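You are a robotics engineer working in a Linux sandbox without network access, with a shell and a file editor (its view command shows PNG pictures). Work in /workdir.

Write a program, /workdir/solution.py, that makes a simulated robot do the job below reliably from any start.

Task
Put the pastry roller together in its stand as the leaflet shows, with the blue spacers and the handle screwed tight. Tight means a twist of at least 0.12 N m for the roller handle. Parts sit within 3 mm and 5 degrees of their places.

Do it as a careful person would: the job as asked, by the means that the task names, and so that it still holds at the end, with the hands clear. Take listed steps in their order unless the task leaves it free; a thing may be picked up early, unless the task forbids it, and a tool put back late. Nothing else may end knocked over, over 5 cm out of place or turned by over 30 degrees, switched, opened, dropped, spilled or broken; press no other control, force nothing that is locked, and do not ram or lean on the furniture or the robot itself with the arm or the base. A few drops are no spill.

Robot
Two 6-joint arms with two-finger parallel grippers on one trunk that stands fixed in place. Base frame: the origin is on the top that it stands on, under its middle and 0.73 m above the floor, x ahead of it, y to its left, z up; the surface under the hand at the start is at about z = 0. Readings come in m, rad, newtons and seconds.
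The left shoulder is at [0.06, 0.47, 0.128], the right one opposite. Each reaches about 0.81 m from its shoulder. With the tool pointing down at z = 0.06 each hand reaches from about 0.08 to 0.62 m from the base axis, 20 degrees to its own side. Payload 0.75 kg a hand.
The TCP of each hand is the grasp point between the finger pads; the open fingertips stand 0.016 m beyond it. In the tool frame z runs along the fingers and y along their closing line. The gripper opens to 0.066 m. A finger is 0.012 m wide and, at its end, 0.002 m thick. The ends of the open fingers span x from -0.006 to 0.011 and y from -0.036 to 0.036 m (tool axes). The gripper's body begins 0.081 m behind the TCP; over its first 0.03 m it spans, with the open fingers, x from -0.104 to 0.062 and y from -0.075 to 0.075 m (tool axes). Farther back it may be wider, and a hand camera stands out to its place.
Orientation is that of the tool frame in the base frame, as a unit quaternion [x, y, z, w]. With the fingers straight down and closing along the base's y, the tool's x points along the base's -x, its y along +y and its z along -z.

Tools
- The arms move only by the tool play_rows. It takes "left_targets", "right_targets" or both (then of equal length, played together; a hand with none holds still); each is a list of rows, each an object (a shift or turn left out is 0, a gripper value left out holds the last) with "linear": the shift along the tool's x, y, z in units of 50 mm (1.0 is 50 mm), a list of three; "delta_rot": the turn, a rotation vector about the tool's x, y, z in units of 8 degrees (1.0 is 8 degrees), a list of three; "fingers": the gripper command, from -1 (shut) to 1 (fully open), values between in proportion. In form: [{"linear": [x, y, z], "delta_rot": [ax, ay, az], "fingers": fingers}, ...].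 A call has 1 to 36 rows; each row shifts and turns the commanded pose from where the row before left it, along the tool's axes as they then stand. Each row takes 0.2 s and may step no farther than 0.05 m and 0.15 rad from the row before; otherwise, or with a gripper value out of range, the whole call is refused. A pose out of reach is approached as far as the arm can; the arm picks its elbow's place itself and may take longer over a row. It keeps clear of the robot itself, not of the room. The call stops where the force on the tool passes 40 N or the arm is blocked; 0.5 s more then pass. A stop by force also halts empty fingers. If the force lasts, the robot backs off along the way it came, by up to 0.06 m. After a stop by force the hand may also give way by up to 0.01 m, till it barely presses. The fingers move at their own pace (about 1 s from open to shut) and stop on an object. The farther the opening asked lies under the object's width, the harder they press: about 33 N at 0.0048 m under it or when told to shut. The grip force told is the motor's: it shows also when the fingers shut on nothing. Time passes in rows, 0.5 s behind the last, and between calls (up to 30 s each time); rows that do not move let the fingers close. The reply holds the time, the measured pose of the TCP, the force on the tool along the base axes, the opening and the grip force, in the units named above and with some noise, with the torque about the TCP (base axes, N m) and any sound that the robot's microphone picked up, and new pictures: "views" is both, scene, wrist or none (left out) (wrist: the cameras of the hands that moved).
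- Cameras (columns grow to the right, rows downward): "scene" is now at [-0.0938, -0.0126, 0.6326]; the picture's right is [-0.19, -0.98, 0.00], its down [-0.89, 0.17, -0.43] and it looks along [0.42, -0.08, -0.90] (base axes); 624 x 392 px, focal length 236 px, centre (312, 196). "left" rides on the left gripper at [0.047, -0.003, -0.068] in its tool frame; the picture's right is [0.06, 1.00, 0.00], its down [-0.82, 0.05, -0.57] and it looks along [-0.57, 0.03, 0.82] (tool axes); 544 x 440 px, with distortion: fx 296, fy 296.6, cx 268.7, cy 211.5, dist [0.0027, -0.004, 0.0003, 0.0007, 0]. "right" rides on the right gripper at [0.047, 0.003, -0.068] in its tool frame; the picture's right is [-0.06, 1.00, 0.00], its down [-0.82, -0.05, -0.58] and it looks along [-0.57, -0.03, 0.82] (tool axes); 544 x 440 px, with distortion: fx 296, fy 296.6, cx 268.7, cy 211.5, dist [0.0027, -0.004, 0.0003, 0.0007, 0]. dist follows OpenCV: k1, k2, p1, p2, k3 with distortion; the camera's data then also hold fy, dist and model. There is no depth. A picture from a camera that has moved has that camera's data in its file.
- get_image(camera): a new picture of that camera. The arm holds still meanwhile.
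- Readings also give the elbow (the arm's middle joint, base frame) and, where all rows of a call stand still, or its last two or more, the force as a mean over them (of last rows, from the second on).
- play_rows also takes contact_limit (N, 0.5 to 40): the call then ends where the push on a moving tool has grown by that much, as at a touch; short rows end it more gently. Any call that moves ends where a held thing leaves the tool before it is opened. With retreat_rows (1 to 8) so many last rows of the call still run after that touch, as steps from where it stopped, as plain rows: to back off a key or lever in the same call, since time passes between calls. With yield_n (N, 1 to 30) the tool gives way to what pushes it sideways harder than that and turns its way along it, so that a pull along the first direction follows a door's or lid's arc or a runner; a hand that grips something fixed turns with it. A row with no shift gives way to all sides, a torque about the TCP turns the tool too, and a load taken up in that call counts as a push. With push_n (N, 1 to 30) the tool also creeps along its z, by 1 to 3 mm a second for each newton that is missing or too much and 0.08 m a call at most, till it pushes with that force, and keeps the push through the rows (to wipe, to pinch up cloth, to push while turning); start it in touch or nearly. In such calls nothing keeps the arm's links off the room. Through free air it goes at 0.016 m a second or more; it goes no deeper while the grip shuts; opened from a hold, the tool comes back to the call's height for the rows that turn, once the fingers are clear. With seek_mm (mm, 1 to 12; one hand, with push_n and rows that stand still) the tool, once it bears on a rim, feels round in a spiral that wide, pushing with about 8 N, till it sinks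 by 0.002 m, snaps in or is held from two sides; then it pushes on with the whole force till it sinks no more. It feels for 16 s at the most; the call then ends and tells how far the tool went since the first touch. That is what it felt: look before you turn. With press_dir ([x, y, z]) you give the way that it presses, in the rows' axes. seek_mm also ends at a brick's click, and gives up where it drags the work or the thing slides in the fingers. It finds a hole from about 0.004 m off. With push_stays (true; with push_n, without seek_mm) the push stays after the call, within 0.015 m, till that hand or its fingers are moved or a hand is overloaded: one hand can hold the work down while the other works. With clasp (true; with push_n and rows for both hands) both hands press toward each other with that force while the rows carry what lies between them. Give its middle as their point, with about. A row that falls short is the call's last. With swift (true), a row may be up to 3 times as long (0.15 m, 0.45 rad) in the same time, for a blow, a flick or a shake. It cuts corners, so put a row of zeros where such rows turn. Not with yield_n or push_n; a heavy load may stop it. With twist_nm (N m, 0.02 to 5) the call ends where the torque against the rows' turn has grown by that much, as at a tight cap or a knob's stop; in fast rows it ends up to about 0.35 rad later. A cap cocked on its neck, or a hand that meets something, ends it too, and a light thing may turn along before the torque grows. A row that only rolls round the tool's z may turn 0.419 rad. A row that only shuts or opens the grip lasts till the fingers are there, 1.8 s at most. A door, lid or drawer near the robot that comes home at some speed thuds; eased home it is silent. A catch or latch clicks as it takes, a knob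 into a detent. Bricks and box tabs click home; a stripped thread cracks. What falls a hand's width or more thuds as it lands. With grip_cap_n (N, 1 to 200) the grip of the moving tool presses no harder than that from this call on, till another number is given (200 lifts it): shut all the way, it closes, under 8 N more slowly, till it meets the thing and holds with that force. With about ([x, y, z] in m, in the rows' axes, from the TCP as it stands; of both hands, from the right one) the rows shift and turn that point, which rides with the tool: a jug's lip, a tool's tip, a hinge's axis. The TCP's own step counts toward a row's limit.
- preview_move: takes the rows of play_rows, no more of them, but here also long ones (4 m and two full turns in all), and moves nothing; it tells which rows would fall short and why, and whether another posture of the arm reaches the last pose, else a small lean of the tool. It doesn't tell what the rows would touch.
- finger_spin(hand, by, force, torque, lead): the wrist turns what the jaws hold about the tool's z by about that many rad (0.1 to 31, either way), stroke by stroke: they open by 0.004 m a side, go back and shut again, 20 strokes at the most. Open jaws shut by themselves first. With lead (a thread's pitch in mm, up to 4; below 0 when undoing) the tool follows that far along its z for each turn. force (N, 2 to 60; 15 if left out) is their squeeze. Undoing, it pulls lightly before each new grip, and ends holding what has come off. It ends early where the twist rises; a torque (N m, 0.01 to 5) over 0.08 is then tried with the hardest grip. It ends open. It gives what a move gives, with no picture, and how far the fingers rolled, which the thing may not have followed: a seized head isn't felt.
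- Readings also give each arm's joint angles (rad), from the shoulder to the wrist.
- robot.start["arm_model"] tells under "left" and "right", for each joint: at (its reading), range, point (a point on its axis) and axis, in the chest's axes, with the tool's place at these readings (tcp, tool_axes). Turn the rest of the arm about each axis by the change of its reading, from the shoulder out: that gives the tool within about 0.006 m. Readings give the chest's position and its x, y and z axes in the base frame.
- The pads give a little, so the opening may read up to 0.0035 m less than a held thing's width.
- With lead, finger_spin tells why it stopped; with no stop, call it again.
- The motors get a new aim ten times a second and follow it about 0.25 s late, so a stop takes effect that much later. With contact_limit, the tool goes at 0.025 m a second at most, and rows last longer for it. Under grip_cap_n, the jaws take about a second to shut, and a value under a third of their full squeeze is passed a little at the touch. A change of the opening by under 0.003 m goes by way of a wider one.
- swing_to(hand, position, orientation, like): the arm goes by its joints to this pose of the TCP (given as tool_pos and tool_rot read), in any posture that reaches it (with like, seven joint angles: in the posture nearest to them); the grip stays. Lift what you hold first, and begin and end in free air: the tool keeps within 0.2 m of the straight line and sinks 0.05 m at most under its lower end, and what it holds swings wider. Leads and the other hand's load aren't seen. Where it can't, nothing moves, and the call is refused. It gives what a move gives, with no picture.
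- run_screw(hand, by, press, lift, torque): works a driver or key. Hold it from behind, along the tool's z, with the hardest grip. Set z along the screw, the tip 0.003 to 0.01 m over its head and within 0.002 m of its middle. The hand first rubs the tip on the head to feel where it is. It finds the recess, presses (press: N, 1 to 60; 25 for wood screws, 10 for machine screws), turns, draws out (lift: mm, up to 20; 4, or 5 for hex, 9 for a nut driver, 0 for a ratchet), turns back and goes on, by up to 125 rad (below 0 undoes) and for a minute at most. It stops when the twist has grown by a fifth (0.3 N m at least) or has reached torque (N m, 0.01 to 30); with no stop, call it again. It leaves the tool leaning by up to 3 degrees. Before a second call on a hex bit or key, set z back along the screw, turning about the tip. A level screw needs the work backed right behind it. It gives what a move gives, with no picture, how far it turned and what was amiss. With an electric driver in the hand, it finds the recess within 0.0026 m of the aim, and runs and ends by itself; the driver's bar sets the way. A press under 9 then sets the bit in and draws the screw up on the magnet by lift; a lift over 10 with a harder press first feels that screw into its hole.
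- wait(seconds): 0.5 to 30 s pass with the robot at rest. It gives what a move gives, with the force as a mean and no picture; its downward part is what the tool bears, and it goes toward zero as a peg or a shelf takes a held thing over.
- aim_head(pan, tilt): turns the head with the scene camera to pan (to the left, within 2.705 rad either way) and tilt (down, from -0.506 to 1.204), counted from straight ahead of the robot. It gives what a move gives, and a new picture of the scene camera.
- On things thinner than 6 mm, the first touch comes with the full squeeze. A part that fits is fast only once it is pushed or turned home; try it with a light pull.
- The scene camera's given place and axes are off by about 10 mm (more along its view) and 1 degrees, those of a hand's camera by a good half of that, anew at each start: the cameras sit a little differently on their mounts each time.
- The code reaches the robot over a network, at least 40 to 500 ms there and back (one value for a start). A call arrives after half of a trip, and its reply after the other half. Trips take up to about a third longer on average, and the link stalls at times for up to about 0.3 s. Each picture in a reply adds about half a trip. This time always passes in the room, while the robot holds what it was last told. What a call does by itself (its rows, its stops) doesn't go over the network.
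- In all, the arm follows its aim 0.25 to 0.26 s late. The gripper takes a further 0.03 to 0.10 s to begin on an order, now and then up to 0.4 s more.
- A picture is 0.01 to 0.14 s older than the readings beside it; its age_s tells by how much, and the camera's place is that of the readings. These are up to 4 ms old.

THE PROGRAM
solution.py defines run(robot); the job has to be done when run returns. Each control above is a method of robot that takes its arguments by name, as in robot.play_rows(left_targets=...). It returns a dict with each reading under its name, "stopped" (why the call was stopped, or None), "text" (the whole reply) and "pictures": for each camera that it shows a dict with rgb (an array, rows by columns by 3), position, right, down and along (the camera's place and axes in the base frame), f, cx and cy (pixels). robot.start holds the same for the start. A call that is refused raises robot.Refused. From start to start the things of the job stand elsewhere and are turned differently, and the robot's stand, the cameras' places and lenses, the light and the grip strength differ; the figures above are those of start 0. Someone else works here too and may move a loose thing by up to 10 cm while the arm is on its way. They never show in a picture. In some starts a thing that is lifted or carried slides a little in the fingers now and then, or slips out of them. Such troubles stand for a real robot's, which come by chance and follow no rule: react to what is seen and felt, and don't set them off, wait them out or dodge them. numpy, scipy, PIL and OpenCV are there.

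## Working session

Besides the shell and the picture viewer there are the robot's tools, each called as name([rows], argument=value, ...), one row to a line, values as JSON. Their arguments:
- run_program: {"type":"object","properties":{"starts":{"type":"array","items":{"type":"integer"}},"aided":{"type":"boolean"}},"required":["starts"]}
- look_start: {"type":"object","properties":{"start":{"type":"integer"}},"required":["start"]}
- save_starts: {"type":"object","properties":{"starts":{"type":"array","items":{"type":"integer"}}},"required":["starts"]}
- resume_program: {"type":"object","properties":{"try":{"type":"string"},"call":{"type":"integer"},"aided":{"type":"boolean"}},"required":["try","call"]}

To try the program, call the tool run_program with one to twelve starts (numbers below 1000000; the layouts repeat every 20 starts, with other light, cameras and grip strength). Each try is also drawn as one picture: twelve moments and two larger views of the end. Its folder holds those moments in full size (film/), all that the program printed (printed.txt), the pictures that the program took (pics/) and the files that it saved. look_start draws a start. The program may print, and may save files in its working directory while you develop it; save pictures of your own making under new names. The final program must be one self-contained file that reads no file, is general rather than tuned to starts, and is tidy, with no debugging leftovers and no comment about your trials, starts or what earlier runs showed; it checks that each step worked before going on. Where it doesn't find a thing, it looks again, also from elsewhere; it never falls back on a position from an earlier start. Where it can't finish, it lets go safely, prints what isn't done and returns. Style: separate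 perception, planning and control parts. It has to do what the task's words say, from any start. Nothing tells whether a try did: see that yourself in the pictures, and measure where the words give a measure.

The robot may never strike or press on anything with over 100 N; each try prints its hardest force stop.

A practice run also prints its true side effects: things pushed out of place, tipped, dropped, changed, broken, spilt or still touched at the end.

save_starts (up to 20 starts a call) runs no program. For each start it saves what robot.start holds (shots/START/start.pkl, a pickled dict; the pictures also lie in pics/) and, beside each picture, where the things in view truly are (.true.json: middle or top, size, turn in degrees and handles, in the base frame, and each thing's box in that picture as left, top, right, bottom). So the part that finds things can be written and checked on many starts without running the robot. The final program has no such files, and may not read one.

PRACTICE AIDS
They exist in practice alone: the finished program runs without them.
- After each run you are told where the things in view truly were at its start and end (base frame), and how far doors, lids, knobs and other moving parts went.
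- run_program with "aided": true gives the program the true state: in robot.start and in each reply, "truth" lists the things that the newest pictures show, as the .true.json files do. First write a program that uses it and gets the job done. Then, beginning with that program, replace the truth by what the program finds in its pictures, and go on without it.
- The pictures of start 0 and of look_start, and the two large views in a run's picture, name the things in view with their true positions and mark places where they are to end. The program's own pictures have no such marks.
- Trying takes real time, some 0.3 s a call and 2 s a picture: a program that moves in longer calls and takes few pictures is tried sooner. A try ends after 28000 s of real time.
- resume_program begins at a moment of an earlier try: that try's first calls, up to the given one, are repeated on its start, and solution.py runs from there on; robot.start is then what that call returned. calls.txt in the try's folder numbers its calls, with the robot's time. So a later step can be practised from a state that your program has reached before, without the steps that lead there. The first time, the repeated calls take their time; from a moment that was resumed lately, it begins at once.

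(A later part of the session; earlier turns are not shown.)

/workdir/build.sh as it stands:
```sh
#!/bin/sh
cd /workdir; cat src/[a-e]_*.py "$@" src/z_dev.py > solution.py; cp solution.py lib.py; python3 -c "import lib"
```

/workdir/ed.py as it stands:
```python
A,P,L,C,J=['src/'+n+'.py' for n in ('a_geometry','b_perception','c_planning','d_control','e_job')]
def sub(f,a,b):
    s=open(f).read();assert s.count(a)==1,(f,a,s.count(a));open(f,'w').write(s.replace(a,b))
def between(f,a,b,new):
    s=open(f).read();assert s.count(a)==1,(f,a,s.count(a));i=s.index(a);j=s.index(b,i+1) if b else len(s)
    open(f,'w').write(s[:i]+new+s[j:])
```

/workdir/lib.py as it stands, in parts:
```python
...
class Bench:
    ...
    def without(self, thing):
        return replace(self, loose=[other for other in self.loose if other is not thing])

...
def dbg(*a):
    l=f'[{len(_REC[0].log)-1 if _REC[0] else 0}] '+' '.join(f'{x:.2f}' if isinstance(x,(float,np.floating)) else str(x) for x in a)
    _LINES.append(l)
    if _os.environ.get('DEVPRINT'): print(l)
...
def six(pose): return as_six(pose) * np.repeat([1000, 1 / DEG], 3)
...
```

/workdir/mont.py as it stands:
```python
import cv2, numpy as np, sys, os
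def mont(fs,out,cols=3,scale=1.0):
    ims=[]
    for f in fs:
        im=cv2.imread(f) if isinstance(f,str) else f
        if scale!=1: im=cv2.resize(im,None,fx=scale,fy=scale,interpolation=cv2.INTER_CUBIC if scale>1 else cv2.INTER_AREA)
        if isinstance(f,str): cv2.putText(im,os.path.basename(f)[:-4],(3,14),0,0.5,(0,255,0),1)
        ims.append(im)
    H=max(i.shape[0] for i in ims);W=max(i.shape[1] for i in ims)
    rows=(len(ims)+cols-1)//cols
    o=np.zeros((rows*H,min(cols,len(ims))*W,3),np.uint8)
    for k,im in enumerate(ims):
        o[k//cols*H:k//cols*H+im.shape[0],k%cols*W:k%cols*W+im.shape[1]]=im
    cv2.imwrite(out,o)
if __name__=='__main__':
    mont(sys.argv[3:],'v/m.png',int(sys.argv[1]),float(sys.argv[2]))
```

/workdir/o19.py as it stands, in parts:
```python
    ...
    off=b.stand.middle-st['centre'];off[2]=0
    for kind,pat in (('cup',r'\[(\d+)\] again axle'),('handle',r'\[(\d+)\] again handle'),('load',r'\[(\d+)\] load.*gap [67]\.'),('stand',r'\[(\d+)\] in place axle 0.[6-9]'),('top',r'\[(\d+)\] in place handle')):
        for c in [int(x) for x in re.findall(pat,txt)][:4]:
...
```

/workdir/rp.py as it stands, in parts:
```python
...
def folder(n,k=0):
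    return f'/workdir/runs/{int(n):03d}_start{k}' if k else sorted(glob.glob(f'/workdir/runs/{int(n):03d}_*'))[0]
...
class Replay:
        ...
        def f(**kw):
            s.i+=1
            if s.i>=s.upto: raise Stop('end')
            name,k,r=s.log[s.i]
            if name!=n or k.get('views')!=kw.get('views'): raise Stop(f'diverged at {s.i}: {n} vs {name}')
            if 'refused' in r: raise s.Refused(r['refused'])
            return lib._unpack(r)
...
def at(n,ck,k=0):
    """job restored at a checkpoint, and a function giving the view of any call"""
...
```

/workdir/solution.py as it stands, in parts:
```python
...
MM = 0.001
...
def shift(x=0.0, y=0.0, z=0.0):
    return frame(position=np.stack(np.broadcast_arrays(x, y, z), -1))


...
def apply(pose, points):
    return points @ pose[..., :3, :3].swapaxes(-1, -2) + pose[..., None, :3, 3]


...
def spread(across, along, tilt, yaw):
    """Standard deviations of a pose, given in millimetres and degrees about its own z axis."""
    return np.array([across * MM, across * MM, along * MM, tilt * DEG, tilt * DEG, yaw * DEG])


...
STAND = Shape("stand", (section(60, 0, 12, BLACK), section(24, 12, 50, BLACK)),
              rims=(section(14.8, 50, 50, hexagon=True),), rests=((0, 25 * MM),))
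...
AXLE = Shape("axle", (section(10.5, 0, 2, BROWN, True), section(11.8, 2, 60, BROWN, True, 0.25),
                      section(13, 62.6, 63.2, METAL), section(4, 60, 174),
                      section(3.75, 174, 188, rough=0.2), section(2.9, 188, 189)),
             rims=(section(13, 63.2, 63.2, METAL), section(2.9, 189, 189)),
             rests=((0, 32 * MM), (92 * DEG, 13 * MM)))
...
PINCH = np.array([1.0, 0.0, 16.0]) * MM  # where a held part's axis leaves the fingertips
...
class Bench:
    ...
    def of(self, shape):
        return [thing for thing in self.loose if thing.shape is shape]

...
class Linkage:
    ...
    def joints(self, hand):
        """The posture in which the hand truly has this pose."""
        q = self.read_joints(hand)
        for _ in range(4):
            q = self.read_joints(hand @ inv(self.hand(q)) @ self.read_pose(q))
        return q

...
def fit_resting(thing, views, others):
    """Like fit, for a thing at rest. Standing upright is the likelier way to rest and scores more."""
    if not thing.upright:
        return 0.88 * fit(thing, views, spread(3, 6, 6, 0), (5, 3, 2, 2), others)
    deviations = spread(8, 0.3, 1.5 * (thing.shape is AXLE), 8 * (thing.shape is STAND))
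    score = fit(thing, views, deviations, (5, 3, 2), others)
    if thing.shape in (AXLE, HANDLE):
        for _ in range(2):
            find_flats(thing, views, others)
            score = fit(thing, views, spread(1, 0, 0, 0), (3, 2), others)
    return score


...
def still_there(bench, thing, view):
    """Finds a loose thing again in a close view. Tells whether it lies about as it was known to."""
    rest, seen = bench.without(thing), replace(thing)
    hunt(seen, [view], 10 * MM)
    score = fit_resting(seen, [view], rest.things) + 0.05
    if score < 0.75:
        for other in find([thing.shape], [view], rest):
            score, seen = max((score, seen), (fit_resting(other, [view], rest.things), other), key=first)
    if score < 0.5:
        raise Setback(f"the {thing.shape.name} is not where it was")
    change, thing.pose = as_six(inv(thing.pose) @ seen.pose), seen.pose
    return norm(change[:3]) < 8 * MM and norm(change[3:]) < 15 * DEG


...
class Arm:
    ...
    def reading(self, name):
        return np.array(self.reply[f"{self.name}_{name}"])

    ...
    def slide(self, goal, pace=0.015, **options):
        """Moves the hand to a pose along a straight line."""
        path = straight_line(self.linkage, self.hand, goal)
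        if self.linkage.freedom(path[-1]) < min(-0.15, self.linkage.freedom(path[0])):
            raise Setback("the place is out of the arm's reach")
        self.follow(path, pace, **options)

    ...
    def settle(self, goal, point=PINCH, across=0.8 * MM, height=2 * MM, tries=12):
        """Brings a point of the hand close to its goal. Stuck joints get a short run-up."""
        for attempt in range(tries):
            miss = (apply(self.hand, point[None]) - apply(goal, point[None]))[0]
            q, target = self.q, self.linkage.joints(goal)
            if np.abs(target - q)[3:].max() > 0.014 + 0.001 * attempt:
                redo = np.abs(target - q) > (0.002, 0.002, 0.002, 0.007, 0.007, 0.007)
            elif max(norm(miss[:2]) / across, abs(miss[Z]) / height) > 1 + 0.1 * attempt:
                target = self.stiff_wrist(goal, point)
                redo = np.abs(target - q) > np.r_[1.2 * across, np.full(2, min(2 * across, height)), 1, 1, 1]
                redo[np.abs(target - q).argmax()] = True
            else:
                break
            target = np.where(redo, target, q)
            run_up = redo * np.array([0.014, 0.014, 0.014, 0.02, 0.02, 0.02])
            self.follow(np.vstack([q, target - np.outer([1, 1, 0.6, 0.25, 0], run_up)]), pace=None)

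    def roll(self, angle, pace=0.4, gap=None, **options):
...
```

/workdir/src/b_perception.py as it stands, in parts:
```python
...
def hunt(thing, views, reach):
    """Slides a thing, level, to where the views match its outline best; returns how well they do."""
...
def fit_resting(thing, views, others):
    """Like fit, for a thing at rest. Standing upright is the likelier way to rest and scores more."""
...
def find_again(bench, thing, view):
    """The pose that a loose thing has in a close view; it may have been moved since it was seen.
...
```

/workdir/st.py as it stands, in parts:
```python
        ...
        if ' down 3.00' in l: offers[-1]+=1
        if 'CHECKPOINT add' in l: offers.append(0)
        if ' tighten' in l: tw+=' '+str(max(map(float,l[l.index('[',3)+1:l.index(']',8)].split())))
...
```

```bash
cd /workdir && export OMP_NUM_THREADS=1 && ./build.sh >/dev/null; cp final_v1.py solution.py; cat > o40.py <<'E'
import os;os.environ['DEVPRINT']=''
from rp import *
import re
def show(n,s,a,b):
    cks=sorted(int(f.split('_')[-1][:-4]) for f in glob.glob(folder(n,s)+'/ck_*'))
    job,view,log=at(n,cks[0],s)
    for i in range(a,b+1):
        nm,k,r=log[i];h='left' if 'left_targets' in k or k.get('hand')=='left' else 'right'
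        arm=job.arms[h=='right'];arm.reply=r
        print(i,nm,len(k.get(h+'_targets',[])),apply(arm.hand,PINCH[None])[0]*1000,r[h+'_contact_force'])
for n in (24,25):
  for d in sorted(glob.glob(f'runs/{n:03d}_*')):
    s=int(d.split('start')[1])
    for l in open(d+'/dbg.txt'):
        m=re.match(r'\[(\d+)\] settle (\d+)',l)
        if m and int(m[2])>=7:
            print(n,s,l.strip());show(n,s,int(m[1])-int(m[2]),int(m[1]))
show(25,159,307,317);show(25,159,332,340)
E
python3 o40.py
```

```text
24 122 [335] settle 7 [-0.62 -0.51 -0.86]
328 play_rows 1 [403.15 -76.6   24.31] [-12.2, 18.7, 0.5]
329 play_rows 6 [400.84 -78.75  17.11] [-11.3, 17.1, -0.1]
330 play_rows 6 [403.98 -81.63  21.45] [3.0, -3.7, 3.6]
331 play_rows 6 [406.43 -80.71  25.97] [-4.5, 5.0, 1.8]
332 play_rows 6 [404.82 -80.85  21.46] [-7.5, 9.2, 1.6]
333 play_rows 6 [406.04 -79.    22.75] [-4.6, 7.4, 2.2]
334 play_rows 6 [405.81 -79.8   25.67] [1.4, -2.3, 4.5]
335 play_rows 6 [404.65 -81.19  22.24] [-1.4, 0.2, 3.5]
24 123 [262] settle 7 [ 1.01 -0.28 -1.57]
255 play_rows 1 [283.5  -50.07 229.82] [-9.6, 14.8, -7.5]
256 play_rows 6 [281.16 -50.87 218.19] [-1.8, 0.7, 1.6]
257 play_rows 6 [281.6  -51.48 219.19] [-1.0, 0.1, 2.4]
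258 play_rows 6 [283.04 -50.68 221.29] [1.2, -2.7, 5.7]
259 play_rows 6 [282.03 -51.65 217.16] [4.1, -6.7, 6.0]
260 play_rows 6 [283.48 -49.83 222.77] [-1.4, 2.8, 1.1]
261 play_rows 6 [282.39 -50.53 222.38] [1.2, -2.8, 6.5]
262 play_rows 6 [282.74 -52.   220.12] [-3.1, 3.9, -1.0]
24 125 [304] settle 11 [ 0.43  0.75 -2.38]
293 play_rows 1 [ 317.48 -100.22  227.46] [-10.4, 24.3, -11.0]
294 play_rows 6 [320.03 -98.16 218.58] [6.6, -19.0, 19.7]
295 play_rows 8 [318.71 -96.71 218.58] [0.8, -2.7, 12.3]
296 play_rows 8 [ 317.83 -102.3   218.64] [4.6, -16.4, 16.0]
297 play_rows 7 [318.28 -98.1  218.66] [0.2, -4.3, 8.5]
298 play_rows 8 [319.52 -98.01 218.79] [-3.7, 5.7, 3.9]
299 play_rows 8 [321.99 -99.   215.81] [2.3, -5.2, 7.0]
300 play_rows 8 [322.64 -99.74 216.92] [-3.5, 9.2, -1.8]
301 play_rows 8 [320.13 -98.23 219.74] [2.0, -5.9, 7.4]
302 play_rows 8 [322.17 -97.91 219.21] [-2.9, 5.5, -1.0]
303 play_rows 6 [319.07 -98.99 218.64] [-4.6, 11.8, -2.9]
304 play_rows 8 [321.26 -99.53 221.08] [-2.6, 6.6, -0.5]
24 125 [325] settle 11 [ 0.32  2.42 -9.16]
314 play_rows 7 [321.47 -97.83 215.73] [2.9, -6.2, 7.9]
315 play_rows 6 [ 319.13 -100.7   220.51] [0.5, -5.5, 8.4]
316 play_rows 8 [321.57 -99.21 217.97] [2.6, -8.3, 8.4]
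317 play_rows 8 [323.54 -98.19 220.49] [2.0, -3.7, 8.3]
318 play_rows 6 [ 321.48 -101.45  220.6 ] [6.7, -18.9, 15.1]
319 play_rows 6 [321.02 -97.71 221.04] [1.9, -6.0, 8.0]
320 play_rows 8 [324.32 -97.55 220.7 ] [-4.5, 12.9, -0.3]
321 play_rows 6 [ 320.15 -101.15  220.49] [2.1, -7.2, 9.2]
322 play_rows 8 [322.33 -97.78 220.79] [-2.8, 5.0, 2.2]
323 play_rows 8 [ 320.46 -100.41  219.01] [1.0, -0.4, 3.6]
324 play_rows 8 [321.27 -98.61 219.09] [2.3, -7.0, 7.2]
325 play_rows 6 [321.97 -98.05 216.26] [-4.3, 8.2, -1.5]
24 125 [406] settle 11 [ 2.72 -0.93  3.34]
395 play_rows 6 [ 485.56 -175.     22.75] [9.2, 1.8, 8.8]
396 play_rows 6 [ 483.43 -176.17   22.37] [-6.8, -7.5, 8.7]
397 play_rows 6 [ 483.32 -173.64   22.23] [6.3, -3.3, 16.1]
398 play_rows 7 [ 481.94 -174.06   22.18] [6.3, -2.2, 15.8]
399 play_rows 7 [ 483.16 -173.87   22.38] [2.8, -5.2, 13.1]
400 play_rows 7 [ 482.33 -173.3    22.05] [6.2, -2.7, 16.4]
401 play_rows 6 [ 476.81 -168.85   22.34] [-8.1, -6.2, 16.7]
402 play_rows 7 [ 483.99 -174.31   21.97] [4.7, -3.7, 16.5]
403 play_rows 7 [ 481.63 -173.06   22.22] [3.5, -4.3, 16.3]
404 play_rows 7 [ 477.74 -167.11   22.12] [-2.6, -2.1, 13.9]
405 play_rows 6 [ 483.13 -175.75   22.24] [-3.4, -8.5, 17.2]
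406 play_rows 7 [ 484.13 -174.34   22.09] [6.9, -2.1, 18.4]
24 125 [569] settle 11 [ 0.39 -1.64  5.82]
558 play_rows 6 [308.08  20.44  22.96] [-2.1, -7.6, 8.7]
559 play_rows 7 [316.76  26.6   23.09] [-1.7, -7.7, 14.8]
560 play_rows 8 [319.79  27.26  22.9 ] [2.3, -8.4, 14.6]
561 play_rows 6 [310.87  25.85  23.03] [-6.5, -1.1, 15.6]
562 play_rows 6 [314.73  23.83  23.36] [-0.7, -17.0, 16.9]
563 play_rows 8 [316.78  27.55  22.94] [-2.7, -12.2, 21.4]
564 play_rows 6 [319.62  33.93  23.12] [-6.0, 7.6, 19.4]
565 play_rows 6 [315.46  24.85  23.13] [-0.6, -15.7, 17.0]
566 play_rows 8 [316.61  28.68  22.9 ] [-4.2, -8.7, 20.3]
567 play_rows 6 [323.57  28.14  22.95] [4.9, -17.1, 15.1]
568 play_rows 8 [315.75  26.34  22.85] [-1.8, -14.5, 20.9]
569 play_rows 8 [316.84  26.9   23.08] [0.3, -14.9, 19.4]
24 133 [65] settle 11 [ 2.12 -3.06  6.68]
54 play_rows 6 [384.81 139.71  91.24] [1.3, -2.5, 14.0]
55 play_rows 6 [384.3  140.49  89.5 ] [7.4, -5.3, 18.4]
56 play_rows 6 [378.82 147.88  74.16] [1.7, -0.2, 5.7]
57 play_rows 7 [384.5  137.36  91.81] [6.1, -5.8, 18.4]
58 play_rows 6 [384.46 141.23  91.84] [4.3, -4.5, 21.9]
59 play_rows 6 [384.41 140.13  91.74] [7.6, -5.9, 24.8]
60 play_rows 7 [378.91 147.2   70.73] [1.1, -0.9, 4.6]
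61 play_rows 7 [385.05 138.92  92.44] [6.8, -7.1, 19.8]
62 play_rows 6 [382.55 141.61  89.8 ] [3.4, -3.9, 19.7]
63 play_rows 6 [384.67 140.29  90.  ] [1.8, -3.0, 19.4]
64 play_rows 7 [376.68 148.62  71.23] [0.1, -1.6, 4.2]
65 play_rows 7 [384.6  138.77  91.01] [0.0, -1.9, 16.1]
24 133 [375] settle 10 [ 1.41 -1.58  1.8 ]
365 play_rows 1 [ 440.88 -199.84   22.66] [-6.9, -7.0, 3.0]
366 play_rows 6 [ 445.53 -196.87   21.47] [3.3, -0.4, 8.6]
367 play_rows 6 [ 443.82 -196.75   21.38] [3.1, 1.4, 9.1]
368 play_rows 6 [ 443.32 -197.88   21.36] [-1.7, -5.3, 10.3]
369 play_rows 6 [ 444.08 -196.82   21.27] [2.1, -0.2, 12.0]
370 play_rows 6 [ 441.33 -194.71   21.35] [-1.8, -1.9, 10.1]
371 play_rows 6 [ 444.   -196.7    21.29] [1.9, -1.7, 12.7]
372 play_rows 6 [ 443.32 -193.36   21.06] [3.4, 3.1, 19.0]
373 play_rows 6 [ 447.29 -195.4    21.12] [13.4, 7.7, 14.1]
374 play_rows 6 [ 442.75 -202.32   20.95] [5.6, -1.1, 17.9]
375 play_rows 7 [ 444.6  -198.65   21.05] [3.1, -4.0, 19.7]
24 134 [397] settle 11 [-0.01  0.97  6.04]
386 play_rows 8 [312.11 -51.81  34.83] [4.5, 10.6, 10.7]
387 play_rows 6 [309.05 -52.98  34.6 ] [2.1, 11.7, 15.8]
388 play_rows 6 [308.84 -53.33  34.51] [1.8, -4.2, 12.9]
389 play_rows 6 [308.73 -53.21  34.5 ] [-0.9, -0.9, 15.9]
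390 play_rows 6 [308.67 -53.08  34.41] [-0.4, -0.5, 15.8]
391 play_rows 6 [308.82 -53.22  34.5 ] [0.2, 3.0, 16.7]
392 play_rows 6 [308.74 -53.32  34.41] [-1.1, 0.0, 14.2]
393 play_rows 6 [308.72 -53.2   34.4 ] [-0.7, -0.6, 16.1]
394 play_rows 6 [308.71 -53.32  34.4 ] [0.9, -0.5, 16.7]
395 play_rows 6 [308.72 -53.3   34.4 ] [0.9, 0.1, 16.4]
396 play_rows 6 [308.81 -53.43  34.5 ] [1.1, -0.9, 15.3]
397 play_rows 6 [308.69 -53.54  34.4 ] [1.0, 0.3, 15.7]
24 137 [360] settle 11 [-7.03  0.95  2.79]
349 play_rows 6 [ 356.72 -111.57   22.26] [3.8, 3.1, 8.3]
350 play_rows 6 [ 356.55 -112.02   22.01] [10.7, 3.6, 12.0]
351 play_rows 6 [ 355.35 -112.84   21.78] [7.8, 1.8, 15.3]
352 play_rows 6 [ 354.74 -113.97   21.91] [-3.0, -3.8, 12.0]
353 play_rows 6 [ 355.74 -111.93   21.91] [8.1, 3.5, 18.3]
354 play_rows 6 [ 357.03 -112.26   21.93] [9.0, 3.2, 21.0]
355 play_rows 6 [ 357.17 -112.73   21.83] [8.7, 3.6, 20.4]
356 play_rows 7 [ 360.97 -116.54   21.85] [12.7, -0.9, 22.3]
357 play_rows 7 [ 356.65 -113.     21.52] [10.9, 1.9, 20.6]
358 play_rows 8 [ 358.46 -114.81   21.79] [14.4, -2.2, 25.3]
359 play_rows 8 [ 355.7  -113.34   21.69] [11.1, -1.8, 21.8]
360 play_rows 6 [ 347.84 -112.29   21.78] [1.8, -5.1, 24.2]
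24 138 [93] settle 11 [-4.01  4.53  3.93]
82 play_rows 6 [363.77  35.87  21.66] [1.5, 0.3, 4.1]
83 play_rows 6 [359.04  37.15  21.43] [2.0, 0.3, 7.8]
84 play_rows 6 [359.55  38.01  21.59] [-9.9, -10.0, 8.4]
85 play_rows 7 [362.48  38.16  21.27] [13.5, 11.8, 12.7]
86 play_rows 6 [363.88  35.66  21.27] [1.8, -1.6, 9.3]
87 play_rows 8 [355.24  38.87  21.25] [3.1, 3.3, 11.1]
88 play_rows 8 [358.76  36.01  21.39] [2.8, 2.7, 12.5]
89 play_rows 8 [359.68  38.63  21.4 ] [7.7, 5.7, 13.6]
90 play_rows 8 [360.42  37.59  21.45] [11.4, 9.1, 16.1]
91 play_rows 8 [366.47  34.08  21.36] [7.6, 2.7, 14.2]
92 play_rows 8 [363.67  35.02  21.21] [-1.7, -6.3, 13.7]
93 play_rows 8 [356.51  40.19  21.23] [7.3, 6.0, 16.2]
24 138 [273] settle 8 [-0.1  -0.68  2.03]
265 play_rows 1 [276.64 -49.03 223.87] [8.0, -15.3, 3.4]
266 play_rows 6 [278.6  -51.3  222.63] [0.5, -1.5, 4.6]
267 play_rows 6 [276.35 -51.12 218.05] [0.4, -1.1, 3.2]
268 play_rows 6 [275.95 -49.77 220.3 ] [-0.5, -0.8, 5.1]
269 play_rows 6 [276.29 -49.73 219.14] [0.5, -2.8, 5.9]
270 play_rows 6 [276.08 -50.87 216.28] [-7.5, 14.2, -5.3]
271 play_rows 6 [279.95 -52.09 222.47] [1.2, -0.7, 4.5]
272 play_rows 6 [275.14 -50.37 220.4 ] [0.4, -2.7, 5.0]
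273 play_rows 6 [276.57 -51.56 222.76] [-1.2, 2.5, 1.5]
25 142 [91] settle 8 [0.94 0.45 0.56]
83 play_rows 1 [291.17  57.95 241.73] [-7.9, 9.7, -6.9]
84 play_rows 6 [289.53  57.65 227.78] [0.5, 0.1, 3.3]
85 play_rows 6 [290.25  57.83 225.78] [3.4, -5.0, 5.3]
86 play_rows 6 [291.59  56.67 232.26] [1.2, -2.4, 6.4]
87 play_rows 6 [289.29  56.48 229.07] [3.5, -4.1, 5.2]
88 play_rows 6 [289.51  59.07 230.65] [1.6, -2.7, 5.7]
89 play_rows 6 [289.78  54.97 233.06] [-1.7, 1.2, 1.8]
90 play_rows 6 [291.48  55.17 230.38] [1.6, -2.5, 6.0]
91 play_rows 6 [291.21  56.65 232.57] [0.7, -0.4, 4.5]
25 142 [195] settle 7 [ 0.77  0.4  -0.49]
188 play_rows 1 [289.58  53.99 237.13] [-4.4, -18.6, -8.9]
189 play_rows 6 [289.01  55.24 234.5 ] [-1.9, -5.2, -0.1]
190 play_rows 6 [291.17  53.56 230.73] [1.5, 0.3, 3.4]
191 play_rows 6 [290.82  53.17 228.94] [2.0, 3.5, 5.9]
192 play_rows 6 [287.66  53.28 228.23] [-0.8, -5.6, -0.5]
193 play_rows 6 [290.82  58.05 228.1 ] [-5.2, -20.6, -9.7]
194 play_rows 6 [288.58  56.76 234.93] [0.6, 3.5, 6.7]
195 play_rows 6 [291.11  55.23 230.04] [-3.4, -11.2, -3.8]
25 148 [173] settle 7 [-0.93 -0.27 -0.74]
166 play_rows 1 [275.45   6.99 226.24] [10.5, -15.0, 5.9]
167 play_rows 6 [272.2    6.51 218.85] [0.8, -2.7, 4.2]
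168 play_rows 6 [271.81   5.88 220.75] [0.1, -0.3, 4.6]
169 play_rows 6 [274.23   6.14 221.76] [1.2, -2.3, 6.1]
170 play_rows 6 [274.42   3.63 222.26] [0.1, -1.9, 6.1]
171 play_rows 6 [274.88   4.95 220.86] [1.2, -2.2, 6.1]
172 play_rows 6 [271.75   5.54 218.34] [-6.0, 8.6, -3.4]
173 play_rows 6 [272.56   4.39 220.94] [-2.1, 1.3, 1.9]
25 158 [164] settle 7 [ 0.16 -0.05  1.28]
157 play_rows 1 [279.25 -56.45 224.51] [8.8, -17.0, 4.5]
158 play_rows 6 [277.04 -56.8  217.07] [-0.9, 0.0, 2.7]
159 play_rows 6 [276.35 -53.89 217.43] [-4.0, 8.7, -2.0]
160 play_rows 6 [276.04 -55.22 219.49] [-2.6, 5.5, -0.8]
161 play_rows 6 [277.61 -55.58 221.09] [-2.0, 5.4, 0.1]
162 play_rows 6 [277.64 -55.34 220.09] [-5.5, 7.7, -2.6]
163 play_rows 6 [276.19 -56.23 218.43] [1.7, -4.0, 5.5]
164 play_rows 6 [276.65 -56.23 223.25] [0.4, -0.7, 4.7]
25 159 [206] settle 8 [ 0.61 -0.67  0.01]
198 play_rows 1 [280.13 -54.78 227.53] [11.0, -18.1, 6.3]
199 play_rows 6 [280.95 -55.54 222.7 ] [0.4, -3.8, 6.5]
200 play_rows 6 [281.71 -54.88 217.95] [-2.9, 4.0, 0.6]
201 play_rows 6 [283.31 -55.82 220.68] [1.2, -3.7, 5.7]
202 play_rows 6 [282.32 -53.78 218.01] [2.1, -0.8, 4.7]
203 play_rows 6 [282.41 -54.03 217.69] [2.1, -3.9, 6.4]
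204 play_rows 6 [282.25 -52.3  218.1 ] [1.7, -3.0, 5.3]
205 play_rows 6 [281.81 -53.45 217.4 ] [-7.5, 12.5, -4.9]
206 play_rows 6 [283.14 -55.3  221.22] [-6.0, 10.0, -5.7]
307 play_rows 1 [ 111.23 -202.77   14.42] [-7.3, 8.5, 11.7]
308 play_rows 6 [ 111.42 -202.9    14.38] [-6.2, 8.4, 13.0]
309 play_rows 6 [ 111.43 -202.91   14.29] [-10.8, 2.7, 18.9]
310 play_rows 6 [ 111.39 -202.81   14.27] [-11.9, 1.8, 23.4]
311 play_rows 6 [ 111.36 -202.83   14.27] [-15.0, 2.2, 24.2]
312 play_rows 6 [ 111.46 -202.83   14.27] [-14.5, 2.5, 24.5]
313 play_rows 6 [ 111.46 -202.73   14.27] [-14.4, 1.5, 24.9]
314 play_rows 6 [ 111.42 -202.77   14.18] [-16.4, 8.2, 26.4]
315 play_rows 6 [ 111.44 -202.64   14.17] [-17.1, 6.5, 27.1]
316 play_rows 6 [ 111.72 -201.57   13.99] [-17.7, 15.4, 27.2]
317 play_rows 6 [ 111.77 -202.68   14.82] [-2.8, -0.8, 4.1]
332 play_rows 1 [ 111.42 -201.92   14.46] [-9.3, 12.5, 15.0]
333 play_rows 6 [ 119.82 -198.71   14.49] [-0.3, 17.2, 11.9]
334 play_rows 6 [ 119.48 -199.28   14.5 ] [-0.4, 22.9, 18.2]
335 play_rows 6 [ 120.74 -202.22   14.65] [3.0, 17.6, 19.0]
336 play_rows 6 [ 120.74 -202.49   14.68] [2.6, 20.2, 21.8]
337 play_rows 6 [ 119.43 -205.53   14.63] [0.4, 12.2, 21.9]
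338 play_rows 6 [ 119.19 -205.18   14.5 ] [-2.8, 18.7, 25.6]
339 play_rows 6 [ 119.15 -205.     14.63] [2.1, 19.5, 29.3]
340 play_rows 6 [ 119.09 -204.78   14.44] [-2.9, 1.8, 4.4]
```

```bash
cd /workdir && export OMP_NUM_THREADS=1 && cat > o41.py <<'E'
import os;os.environ['DEVPRINT']=''
from rp import *
import re
tot=0;FF=[]
for n in (23,24,25):
  for d in sorted(glob.glob(f'runs/{n:03d}_*')):
    s=int(d.split('start')[1])
    cks=sorted(int(f.split('_')[-1][:-4]) for f in glob.glob(d+'/ck_*'))
    try: job,view,log=at(n,cks[0],s)
    except Exception as e: print(n,s,'skip',e);continue
    last=''
    for l in open(d+'/dbg.txt'):
        if ' fetch ' in l: last=l.strip()[:70]
        m=re.match(r'\[(\d+)\] settle (\d+) \[(.*)\]',l)
        if not m: continue
        tot+=1;b=int(m[1]);a=b-int(m[2])-(int(m[2])==11);mz=float(m[3].split()[2]);zs=[];fs=[]
        for i in range(a,b+1):
            nm,k,r=log[i];h='left' if 'left_targets' in k or k.get('hand')=='left' else 'right'
            arm=job.arms[h=='right'];arm.reply=r;zs.append(apply(arm.hand,PINCH[None])[0,2]*1000);fs.append(r[h+'_contact_force'][2])
        zs=np.array(zs);ms=zs-zs[-1]+mz;FF+=fs[1:]
        for i in range(1,len(zs)):
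            if ms[i]>1 and abs(ms[i]-ms[i-1])<0.6 and fs[i]>8:
                print(n,s,b,i,ms[:i+3],fs[:i+3],last);break
print(tot,np.percentile(FF,[50,80,90,95]))
E
python3 o41.py
```

```text
23 76 65 5 [ 4.94 -0.7  -1.41 -2.41  5.67  5.59 -7.29  6.83] [-0.4, 3.7, 4.1, 4.0, 15.6, 17.6, 3.5, 13.5] [47] fetch axle left True [375.45 206.21 103.27] 0.04 tilt -27.00 28.0
23 77 583 2 [4.56 4.06 4.36 4.26 4.08] [5.1, 6.7, 13.3, 11.5, 14.0] [567] fetch handle right True [ 335.27 -179.12   21.54] 91.07 tilt -70
23 83 480 4 [2.98 0.79 0.92 0.94 1.2  1.02 0.8 ] [5.0, 7.2, 6.3, 9.9, 10.8, 16.2, 13.3] [470] fetch blue spacer left True [255.89 295.17  13.1 ] 0.00 tilt 29.
23 83 582 2 [2.8  2.37 2.04 2.03 2.16] [4.5, 7.2, 12.0, 14.5, 14.9] [567] fetch handle right True [ 201.73 -157.59   20.86] 90.11 tilt -85
23 87 321 3 [3.25 3.02 2.94 2.86 2.82 2.99] [3.3, 6.3, 7.4, 8.2, 9.9, 10.7] [304] fetch blue spacer left False [358.42 -12.67  14.17] 0.00 tilt -4
23 87 416 1 [4.44 3.86 3.68 3.58] [-1.0, 8.7, 10.8, 16.3] [400] fetch handle right True [ 364.56 -178.     21.39] 90.43 tilt -85
23 87 462 1 [5.02 4.8  4.73 4.64] [7.7, 9.7, 13.3, 16.3] [445] fetch handle right True [ 318.46 -165.34   22.67] 89.87 tilt -55
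24 125 406 1 [3.43 4.   3.61 3.48] [7.1, 8.8, 8.7, 16.1] [390] fetch handle right True [ 472.68 -171.23   21.8 ] 89.14 tilt -85
24 125 569 2 [7.   5.7  5.83 5.65 5.77] [1.1, 8.7, 14.8, 14.6, 15.6] [551] fetch handle left True [311.82  43.66  21.89] 90.79 tilt -70.00 
24 133 65 5 [  4.11   6.91   5.16 -10.17   7.48   7.51   7.4  -13.6 ] [-0.3, 14.0, 18.4, 5.7, 18.4, 21.9, 24.8, 4.6] [48] fetch axle left True [381.39 146.85 103.54] 0.08 tilt -33.00 28.0
24 133 375 2 [3.41 2.21 2.13 2.11 2.01] [3.0, 8.6, 9.1, 10.3, 12.0] [361] fetch handle right True [ 443.39 -213.52   20.6 ] 90.67 tilt -85
24 134 397 2 [5.79 6.47 6.24 6.15 6.15] [4.5, 10.7, 15.8, 12.9, 15.9] [381] fetch blue spacer right True [305.49 -55.36  36.12] 5.63 tilt 29
24 137 360 1 [3.4  3.27 3.02 2.79] [4.8, 8.3, 12.0, 15.3] [344] fetch handle right True [ 339.98 -119.64   21.73] 90.62 tilt 85.
24 138 93 3 [4.25 4.37 4.13 4.3  3.97 3.97] [6.4, 4.1, 7.8, 8.4, 12.7, 9.3] [76] fetch axle right True [379.89  27.34  22.51] 89.33 tilt 55.00 28.
25 159 375 4 [4.75 0.77 1.12 0.65 1.12 1.01] [3.6, 6.7, 5.9, 11.3, 8.5, 9.3] [366] fetch handle right True [  98.92 -202.61   11.75] 90.36 tilt -85
692 [ 4.2   5.8   7.85 14.75]
```

```bash
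cd /workdir && cat > /tmp/e.py <<'E'
from ed import *
sub(C,'''        """Brings a point of the hand close to its goal. Stuck joints get a short run-up."""
        for attempt in range(tries):
            miss = (apply(self.hand, point[None]) - apply(goal, point[None]))[0]
            q, target = self.q, self.linkage.joints(goal)
''','''        """Brings a point of the hand close to its goal. Stuck joints get a short run-up.

        If the hand keeps landing on something short of the goal, it settles just above that.
        """
        trim, too_high = self.trim.copy(), np.inf
        for attempt in range(tries):
            miss = (apply(self.hand, point[None]) - apply(goal, point[None]))[0]
            landed = abs(miss[Z] - too_high) < 0.6 * MM and self.reading("contact_force")[Z] > 8
            too_high = miss[Z]
            if landed and too_high > height:
                dbg('LANDED', miss * 1000)
                goal, self.trim = shift(z=too_high + height / 2) @ goal, trim.copy()
                self.slide(shift(z=4 * MM) @ self.hand, free=False)
                continue
            q, target = self.q, self.linkage.joints(goal)
''')
sub(P,'''    deviations = spread(8, 0.3, 1.5 * (thing.shape is AXLE), 8 * (thing.shape is STAND))
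''','''    may_lean = thing.shape is AXLE and len(views) > 1
    deviations = spread(8, 0.3, 1.5 * may_lean, 8 * (thing.shape is STAND))
''')
E
PYTHONPATH=. python3 /tmp/e.py && ./build.sh; cp final_v1.py solution.py; export OMP_NUM_THREADS=1; cat > o42.py <<'E'
import os;os.environ['DEVPRINT']=''
from rp import *
import re
from multiprocessing import Pool
def one(a):
    n,s=a;d=folder(n,s)
    cks=sorted(int(f.split('_')[-1][:-4]) for f in glob.glob(d+'/ck_*'))
    job,view,log=at(n,cks[0],s);t=job.bench.of(AXLE)[0];out=f'{n} {s} '
    L=[l for l in open(d+'/dbg.txt') if 'again axle' in l][:2]
    for l in L:
        i=int(l[1:l.index(']')]);lib._LINES.clear();p0=t.pose
        try: t.pose=find_again(job.bench,t,view(i))
        except Setback as e: out+=str(e)
        out+=' | '+l.split('axle')[1][:5]+' ->'+lib._LINES[0].split('axle')[1][:5]+str(six(inv(p0)@t.pose)[[0,1,5]])+(' OTHER' if len(lib._LINES)>1 else '')
    return out
J=[(n,int(d.split('start')[1])) for n in (23,24,25) for d in sorted(glob.glob(f'runs/{n:03d}_*'))]
with Pool(4) as p:
    for o in p.imap(one,J): print(o)
E
python3 o42.py
```

```text
23 76  |  0.97 -> 0.91[  0.39  -1.84 -11.  ] |  1.00 -> 0.96[-0.27  0.45  3.  ]
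23 77  |  0.90 -> 0.89[0.38 0.27 8.  ] |  0.93 -> 0.88[-0.48  0.16 -2.  ]
23 78  |  0.89 -> 0.82[-1.14 -0.65 -5.  ] |  0.99 -> 0.92[0.15 0.11 0.  ]
23 80  |  0.94 -> 0.69[-1.52 -0.92  4.  ] OTHER |  0.92 -> 0.85[ 0.4 -0.3  1. ]
23 81  |  0.95 -> 0.71[ 4.45 -3.69 54.99] OTHER |  0.95 -> 0.83[-0.05 -0.07  0.  ]
23 83  |  0.94 -> 0.87[  0.19  -2.42 -26.  ] |  0.92 -> 0.84[-0.37 -0.51  0.  ]
23 85  |  0.79 -> 0.81[0.24 0.63 1.  ] |  0.88 -> 0.81[ 0.06  0.01 -1.  ]
23 87  |  0.89 -> 0.82[-0.12 -0.75 12.  ] |  0.97 -> 0.88[0.3  0.09 7.  ]
23 92  |  0.94 -> 0.88[-0.04 -3.27 -9.  ] |  0.91 -> 0.74[-0.72 -0.69  0.  ] OTHER
23 93  |  0.97 -> 0.89[-0.18  0.22  2.  ] |  0.96 -> 0.88[0.24 0.44 1.  ]
24 122  |  0.80 -> 0.84[  0.32   0.28 -12.  ] |  0.93 -> 0.93[-0.01 -0.03 -0.  ]
24 123  |  0.81 -> 0.76[ 3.04 -1.42 27.  ] |  0.93 -> 0.92[-1.68  2.04  0.  ]
24 125  |  0.91 -> 0.91[-0.45 -0.39 -3.  ] |  0.84 -> 0.79[-2.41 -2.74 -2.  ]
24 130  |  0.93 -> 0.90[0.3  0.02 2.  ] |  1.02 -> 1.02[-0.06  0.14 -1.  ]
24 132  |  0.83 -> 0.86[-0.26  0.3   0.  ] |  0.96 -> 0.96[-0.26  0.14 -3.  ]
24 133  |  0.83 -> 0.89[-0.11  0.18  5.  ] |  0.95 -> 0.98[-0.08  0.16 -2.  ]
24 134  |  0.89 -> 0.91[-0.25 -0.86 -5.  ] |  0.95 -> 0.95[-0.13 -0.08 -0.  ]
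24 136  |  0.88 -> 0.87[-0.6  -0.27  1.  ] |  0.99 -> 0.99[ 0.19 -0.1   1.  ]
24 137  |  0.90 -> 0.90[-0.29 -0.08 -7.  ] |  0.89 -> 0.89[ 0.46  0.29 -0.  ]
24 138  |  0.90 -> 0.90[ 0.26 -0.79  4.  ] |  0.82 -> 0.76[ 0.82 -3.58 -0.  ]
25 140  |  0.92 -> 0.92[  0.01  -0.19 -24.  ] |  1.02 -> 1.02[ 0.2  -0.14  1.  ]
25 141  |  0.92 -> 0.91[-1.11 -0.8  -1.  ] |  0.94 -> 0.95[-0.1  -0.01 -0.  ]
25 142  |  0.88 -> 0.86[-0.83 -0.   -0.  ] |  0.93 -> 0.92[-0.17  0.08 -0.  ]
25 146  |  0.92 -> 0.93[0.02 0.37 6.  ] |  0.94 -> 0.94[ 0.45  0.63 -2.  ]
25 147  |  0.84 -> 0.88[ 0.73 -4.08  9.  ] |  0.86 -> 0.87[-0.01  3.84 -0.  ]
25 148  |  0.91 -> 0.92[  0.08   0.25 -13.  ] |  0.98 -> 0.97[-0.19  0.02 -0.  ]
25 150  |  0.67 -> 0.79[ 1.76 -2.78  4.  ] |  0.96 -> 0.97[-1.65  2.27  1.  ]
25 151  |  0.85 -> 0.83[-0.28 -0.33 -8.  ] |  0.90 -> 0.91[-0.07 -0.37 -2.  ]
25 154  |  0.76 -> 0.74[ -0.82   0.2  -30.  ] OTHER |  0.82 -> 0.83[-0.18  0.04  1.  ]
25 155  |  0.89 -> 0.90[-0.15  0.03 -1.  ] |  0.80 -> 0.93[ 0.    0.24 -1.  ]
25 158  |  0.91 -> 0.93[ 0.09 -0.24 29.  ] |  0.94 -> 0.94[-0.04  0.15  2.  ]
25 159  |  0.83 -> 0.83[ -0.33  -0.77 -10.  ] |  0.97 -> 0.84[ 0.96 -3.4  -1.  ]
```

```bash
cd /workdir && export OMP_NUM_THREADS=1; cat > o43.py <<'E'
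import os;os.environ['DEVPRINT']=''
from rp import *
import re
from multiprocessing import Pool
def one(a):
    n,s=a;d=folder(n,s)
    cks=sorted(int(f.split('_')[-1][:-4]) for f in glob.glob(d+'/ck_*'))
    job,view,log=at(n,cks[0],s);t=job.bench.of(AXLE)[0];out=f'{n} {s} '
    L=[l for l in open(d+'/dbg.txt') if 'again axle' in l][:2];rest=job.bench.without(t)
    for l in L:
        i=int(l[1:l.index(']')]);v=view(i);out+=' ||'
        for reach in (0,10):
            seen=replace(t)
            if reach: hunt(seen,[v],reach*MM)
            h=six(inv(t.pose)@seen.pose)[:2]
            sc=fit_resting(seen,[v],rest.things)
            out+=f' {sc:.2f} '+(f'h{norm(h):.1f} ' if reach else '')+f'{norm(six(inv(t.pose)@seen.pose)[:2]):.1f};'
    return out
J=[(n,int(d.split('start')[1])) for n in (23,24,25) for d in sorted(glob.glob(f'runs/{n:03d}_*'))]
with Pool(4) as p:
    for o in p.imap(one,J): print(o)
E
python3 o43.py
```

```text
23 76  || 0.86 1.8; 0.86 h1.5 1.9; || 0.87 0.7; 0.87 h1.0 0.7;
23 77  || 0.85 0.5; 0.84 h0.8 0.5; || 0.84 0.3; 0.83 h0.5 0.3;
23 78  || 0.78 1.3; 0.77 h1.4 1.3; || 0.86 0.7; 0.86 h0.9 0.7;
23 80  || 0.66 0.9; 0.64 h0.8 3.3; || 0.73 0.3; 0.73 h0.0 0.3;
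23 81  || 0.64 1.0; 0.66 h1.5 3.5; || 0.73 0.6; 0.73 h0.5 0.6;
23 83  || 0.81 0.1; 0.82 h1.7 2.4; || 0.78 0.3; 0.78 h0.8 0.3;
23 85  || 0.76 0.7; 0.76 h0.8 0.7; || 0.76 0.5; 0.75 h0.5 0.5;
23 87  || 0.78 0.8; 0.77 h0.8 0.8; || 0.83 0.5; 0.83 h1.0 0.5;
23 92  || 0.84 0.5; 0.83 h4.6 3.3; || 0.79 0.2; 0.79 h0.0 0.2;
23 93  || 0.84 0.3; 0.84 h0.7 0.3; || 0.84 0.5; 0.84 h0.5 0.5;
24 122  || 0.79 0.4; 0.79 h0.0 0.4; || 0.88 0.3; 0.88 h0.0 0.3;
24 123  || 0.74 0.5; 0.71 h1.5 3.4; || 0.89 1.0; 0.89 h1.4 1.0;
24 125  || 0.86 0.6; 0.86 h0.8 0.6; || 0.87 0.1; 0.76 h4.8 4.1;
24 130  || 0.86 0.3; 0.85 h0.7 0.3; || 0.97 0.3; 0.97 h0.4 0.3;
24 132  || 0.81 0.4; 0.81 h0.0 0.4; || 0.91 0.7; 0.91 h1.0 0.7;
24 133  || 0.86 0.2; 0.84 h0.8 0.2; || 0.93 0.3; 0.93 h0.9 0.3;
24 134  || 0.86 0.9; 0.86 h0.7 0.9; || 0.90 0.8; 0.90 h1.0 0.8;
24 136  || 0.82 0.6; 0.82 h1.4 0.7; || 0.95 0.9; 0.94 h1.4 0.9;
24 137  || 0.84 0.3; 0.85 h0.7 0.3; || 0.84 0.1; 0.84 h0.0 0.1;
24 138  || 0.85 0.8; 0.85 h0.7 0.8; || 0.88 1.0; 0.75 h5.7 4.4;
25 140  || 0.87 0.2; 0.87 h0.0 0.2; || 0.96 0.2; 0.96 h0.5 0.2;
25 141  || 0.87 0.6; 0.86 h1.4 1.4; || 0.88 1.0; 0.88 h1.8 1.0;
25 142  || 0.81 0.8; 0.81 h0.0 0.8; || 0.88 0.3; 0.88 h0.0 0.3;
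25 146  || 0.88 0.4; 0.88 h0.0 0.4; || 0.90 1.1; 0.89 h1.5 1.1;
25 147  || 0.78 0.8; 0.83 h3.9 4.1; || 0.81 0.3; 0.81 h0.0 0.3;
25 148  || 0.87 0.3; 0.87 h0.0 0.3; || 0.93 0.3; 0.92 h0.6 0.3;
25 150  || 0.77 0.5; 0.74 h2.3 3.3; || 0.91 0.9; 0.91 h1.0 0.9;
25 151  || 0.79 0.5; 0.78 h0.7 0.4; || 0.85 0.8; 0.86 h1.0 0.8;
25 154  || 0.68 0.9; 0.69 h1.0 0.8; || 0.78 1.0; 0.78 h0.6 1.0;
25 155  || 0.85 0.2; 0.85 h0.8 0.2; || 0.88 0.3; 0.88 h0.0 0.3;
25 158  || 0.88 0.3; 0.88 h0.0 0.3; || 0.89 0.1; 0.89 h0.0 0.1;
25 159  || 0.78 0.8; 0.78 h0.8 0.8; || 0.83 0.4; 0.83 h1.0 0.4;
```

```bash
cd /workdir && cat > /tmp/e.py <<'E'
from ed import *
sub(P,'''    rest, seen = bench.without(thing), replace(thing)
    hunt(seen, [view], 10 * MM)
    score = fit_resting(seen, [view], rest.things) + (0.05 if thing.upright else 0.15)
''','''    rest, unmoved, nudged = bench.without(thing), replace(thing), replace(thing)
    hunt(nudged, [view], 10 * MM)
    score, seen = max((fit_resting(unmoved, [view], rest.things) + 0.07, unmoved),
                      (fit_resting(nudged, [view], rest.things), nudged), key=first)
    score += 0.1 * (not thing.upright)
''')
E
PYTHONPATH=. python3 /tmp/e.py && ./build.sh; cp final_v1.py solution.py; export OMP_NUM_THREADS=1; cat > o44.py <<'E'
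import os;os.environ['DEVPRINT']=''
from rp import *
import re
from multiprocessing import Pool
def one(a):
    n,s=a;d=folder(n,s);out=[];job=None;t=None;D=[]
    for l in open(d+'/dbg.txt'):
        if not l.startswith('['): continue
        i=int(l[1:l.index(']')])
        if 'CHECKPOINT' in l: job,view,log=at(n,i,s);fresh=True
        if 'SETBACK' in l or ' gap ' in l[:12]: fresh=False
        if job and fresh and ' fetch ' in l:
            xyz=np.array(l[l.index('[',3)+1:l.index(']',8)].split(),float)*MM
            t=min(job.bench.loose,key=lambda t:norm(t.middle-xyz))
        if job and fresh and ' again ' in l:
            p0=t.pose;lib._LINES.clear();old=np.array(l[l.index('[',3)+1:l.index(']',8)].split(),float)
            try: t.pose=find_again(job.bench,t,view(i))
            except Setback as e: out.append(f'{n} {s} {l.strip()} NOW {e}');fresh=False;continue
            new=six(inv(p0)@t.pose);D.append((norm(old[:2]),norm(new[:2])))
            if norm((new-old)[:3])>1.2 or norm(new[:3])>2.5: out.append(f'{n} {s} {l.strip()} NOW {new} {len(lib._LINES)}')
    return out,D
J=[(n,int(d.split('start')[1])) for n in (24,25) for d in sorted(glob.glob(f'runs/{n:03d}_*'))]
A=[]
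with Pool(4) as p:
    for o,D in p.imap(one,J):
        A+=D
        for x in o: print(x)
print(len(A),np.percentile(A,[50,90,97],axis=0))
E
python3 o44.py
```

```text
24 122 [308] again handle 0.69 [1.   0.81 0.57 0.   0.   7.  ] NOW [-1.03 -0.09  0.85  0.    0.    7.  ] 1
24 123 [50] again axle 0.81 [ 2.51 -1.05  0.18  0.36  0.37 27.  ] NOW [ 0.48 -0.14 -0.07 -0.   -0.   27.  ] 1
24 123 [52] again axle 0.93 [-1.1   1.02  0.07 -0.8  -0.5   0.  ] NOW [ 0.21 -0.55  0.12 -0.    0.    1.  ] 1
24 130 [215] again blue spacer 0.78 [ 1.61 -1.07  2.6   1.64 -1.7   0.  ] NOW [ 0.92 -0.6  -4.65  2.41  2.35  0.  ] 1
24 130 [217] again blue spacer 0.67 [ 0.34 -0.21 -2.6   1.37 -2.68 -0.  ] NOW [ 0.83  0.06  4.11  3.15 -5.2  -0.  ] 1
24 130 [220] again blue spacer 0.82 [-0.17 -0.01  0.03  0.    0.    0.  ] NOW [ 0.93 -0.17 -2.17 -0.74 -4.89 -0.  ] 1
24 130 [222] again blue spacer 0.49 [-2.49  1.51 -0.16  0.    0.    0.  ] NOW [ 0.6   0.44  0.46  1.64 -0.23 -0.  ] 1
24 130 [225] again blue spacer 0.80 [-1.57  0.05  6.89 -1.25  1.81  0.  ] NOW [-1.17 -0.25 -0.94 -2.41  1.62  0.  ] 1
24 130 [227] again blue spacer 0.75 [ 0.1   0.17 -8.99 -0.6   1.72  0.  ] NOW [ 0.3   0.26  1.9   3.56 -1.7   0.  ] 1
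24 130 [230] again blue spacer 0.82 [-0.29  0.24  0.04  0.    0.    0.  ] NOW [ 0.42 -0.45 -2.27 -2.77 -0.04  0.  ] 1
24 130 [232] again blue spacer 0.52 [-2.35  1.9  -0.29  0.    0.    0.  ] NOW [0.45 0.22 1.06 1.6  0.15 0.  ] 1
24 130 [235] again blue spacer 0.62 [-2.29 -0.23 -3.25 -3.99 -1.04 -0.  ] NOW [-1.88 -0.47 -1.1  -4.43  4.03  0.  ] 1
24 130 [237] again blue spacer 0.72 [ 0.99  0.47 -4.56  5.87 -6.01  0.  ] NOW [ 0.99 -0.55  2.32 -0.86 -4.76 -0.  ] 1
24 130 [242] again blue spacer 0.49 [-2.74  1.66 -0.27  0.    0.    0.  ] NOW [ 0.92  0.43  0.11  2.65 -0.57  0.  ] 1
24 130 [245] again blue spacer 0.83 [-1.76 -0.3   5.77 -1.71  1.83 -0.  ] NOW [-1.5  -0.42 -0.92 -3.96  1.74  0.  ] 1
24 130 [247] again blue spacer 0.82 [ 0.91  0.38 -7.31 -0.13 -2.93 -0.  ] NOW [ 0.8   0.61  1.13  5.04 -2.33 -0.  ] 1
24 130 [311] again blue spacer 0.61 [-1.81 -2.42 -0.01  0.    0.    0.  ] NOW [  -0.25   -2.08    2.34   51.63    1.01 -172.29] 4
24 130 [313] again blue spacer 0.78 [-2.39 -0.02  2.96  0.49  0.62  0.  ] NOW [-3.66  0.09 -1.19 -0.42 -1.25 -0.  ] 1
24 130 [315] again blue spacer 0.86 [-0.11 -0.16 -1.52  0.27  0.01  0.  ] NOW [-0.03 -0.24  2.36  2.12  2.26  0.  ] 1
24 130 [364] again handle 0.73 [0.17 1.33 0.38 0.   0.   3.  ] NOW [ 0.12 -1.68  1.12  0.    0.    3.  ] 3
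24 133 [51] again axle 0.83 [ 1.08  2.29  0.11  2.9  -1.63  2.  ] NOW [-0.11  0.18  0.08  0.    0.    5.  ] 1
24 133 [53] again axle 0.95 [ 1.21  2.18 -0.29  3.63 -2.4   2.  ] NOW [-0.08  0.15  0.28  0.    0.   -2.  ] 1
24 134 [291] again blue spacer 0.65 [ -3.61   3.73 -12.24  -3.69   5.03   0.  ] NOW [ -0.65   3.63 -12.82  -4.22 -13.72   0.  ] 1
25 140 [234] again wheel 1.00 [ 0.26  0.59  3.11 -0.77  1.15 -0.  ] NOW [ 0.24  0.59  2.96 -0.75  1.23 -0.  ] 1
25 141 [53] again axle 0.94 [-1.19 -1.27  0.28 -1.13  0.99 -0.  ] NOW [-0.2  -0.12  0.13  0.   -0.   -0.  ] 1
25 147 [50] again axle 0.84 [ 1.08 -4.03 -0.22 -0.   -0.16 10.  ] NOW [-0.1  -0.76 -0.34 -0.    0.    9.  ] 1
25 147 [52] again axle 0.86 [-0.15  3.26  0.09 -0.6   0.05 -1.  ] NOW [ 0.29  0.36  0.08  0.   -0.   -0.  ] 1
25 150 [108] again blue spacer 0.05 [ 1.43 -9.05  0.    0.    0.    0.  ] NOW [-59.81 -11.09  -0.69   0.     0.     0.  ] 4
25 150 [214] again blue spacer 0.98 [-0.04 -0.18 -3.28  1.11  0.32 -0.  ] NOW [-0.04 -0.18 -3.28  1.11  0.32 -0.  ] 1
25 154 [73] again wheel 0.07 [-3.85 -8.46  0.    0.    0.    0.  ] NOW [60.97 42.45  0.03  0.    0.    0.  ] 3
25 155 [50] again axle 0.89 [-0.57  1.25  0.23  0.89  0.31 -1.  ] NOW [-0.16  0.04  0.06 -0.    0.   -1.  ] 1
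25 155 [52] again axle 0.80 [ 0.55 -1.85  0.    2.06  0.86 -3.  ] NOW [ 0.    0.26  0.11  0.    0.   -1.  ] 1
25 155 [141] again wheel 0.12 [ 7.28 -5.32  0.    0.    0.    0.  ] NOW [  1.31 -63.85   0.53   0.     0.     0.  ] 4
25 158 [218] again blue spacer 0.10 [ 8.73 -5.72  0.    0.    0.    0.  ] NOW [-76.75  41.61   7.89 -77.18   0.14 162.57] 4
25 158 [221] again blue spacer 0.26 [ 7.35 -3.05  1.34  0.14 -2.39  0.  ] NOW the blue spacer is not where it was
25 159 [59] again axle 0.97 [-0.75  2.84 -0.38  5.61  1.54 -1.  ] NOW [-0.17  0.5   0.12  0.    0.   -1.  ] 1
25 159 [255] again blue spacer 0.05 [4.62 0.77 0.   0.   0.   0.  ] NOW [ 30.15 -85.73  -0.27   0.     0.     0.  ] 4
409 [[0.44 0.43]
 [1.27 1.07]
 [2.87 1.67]]
```

```bash
cd /workdir && ./build.sh && rm -rf src_v5 && cp -r src src_v5 && tail -3 solution.py
```

```text
    finally:
        import resource;print('real %.0f cpu %.0f mem %.0f'%(_tm.time()-t,_tm.process_time()-c,resource.getrusage(0).ru_maxrss/1000))
        _pk.dump(rec.log,open('log.pkl','wb'));open('dbg.txt','w').write('\n'.join(_LINES)+'\n')
```

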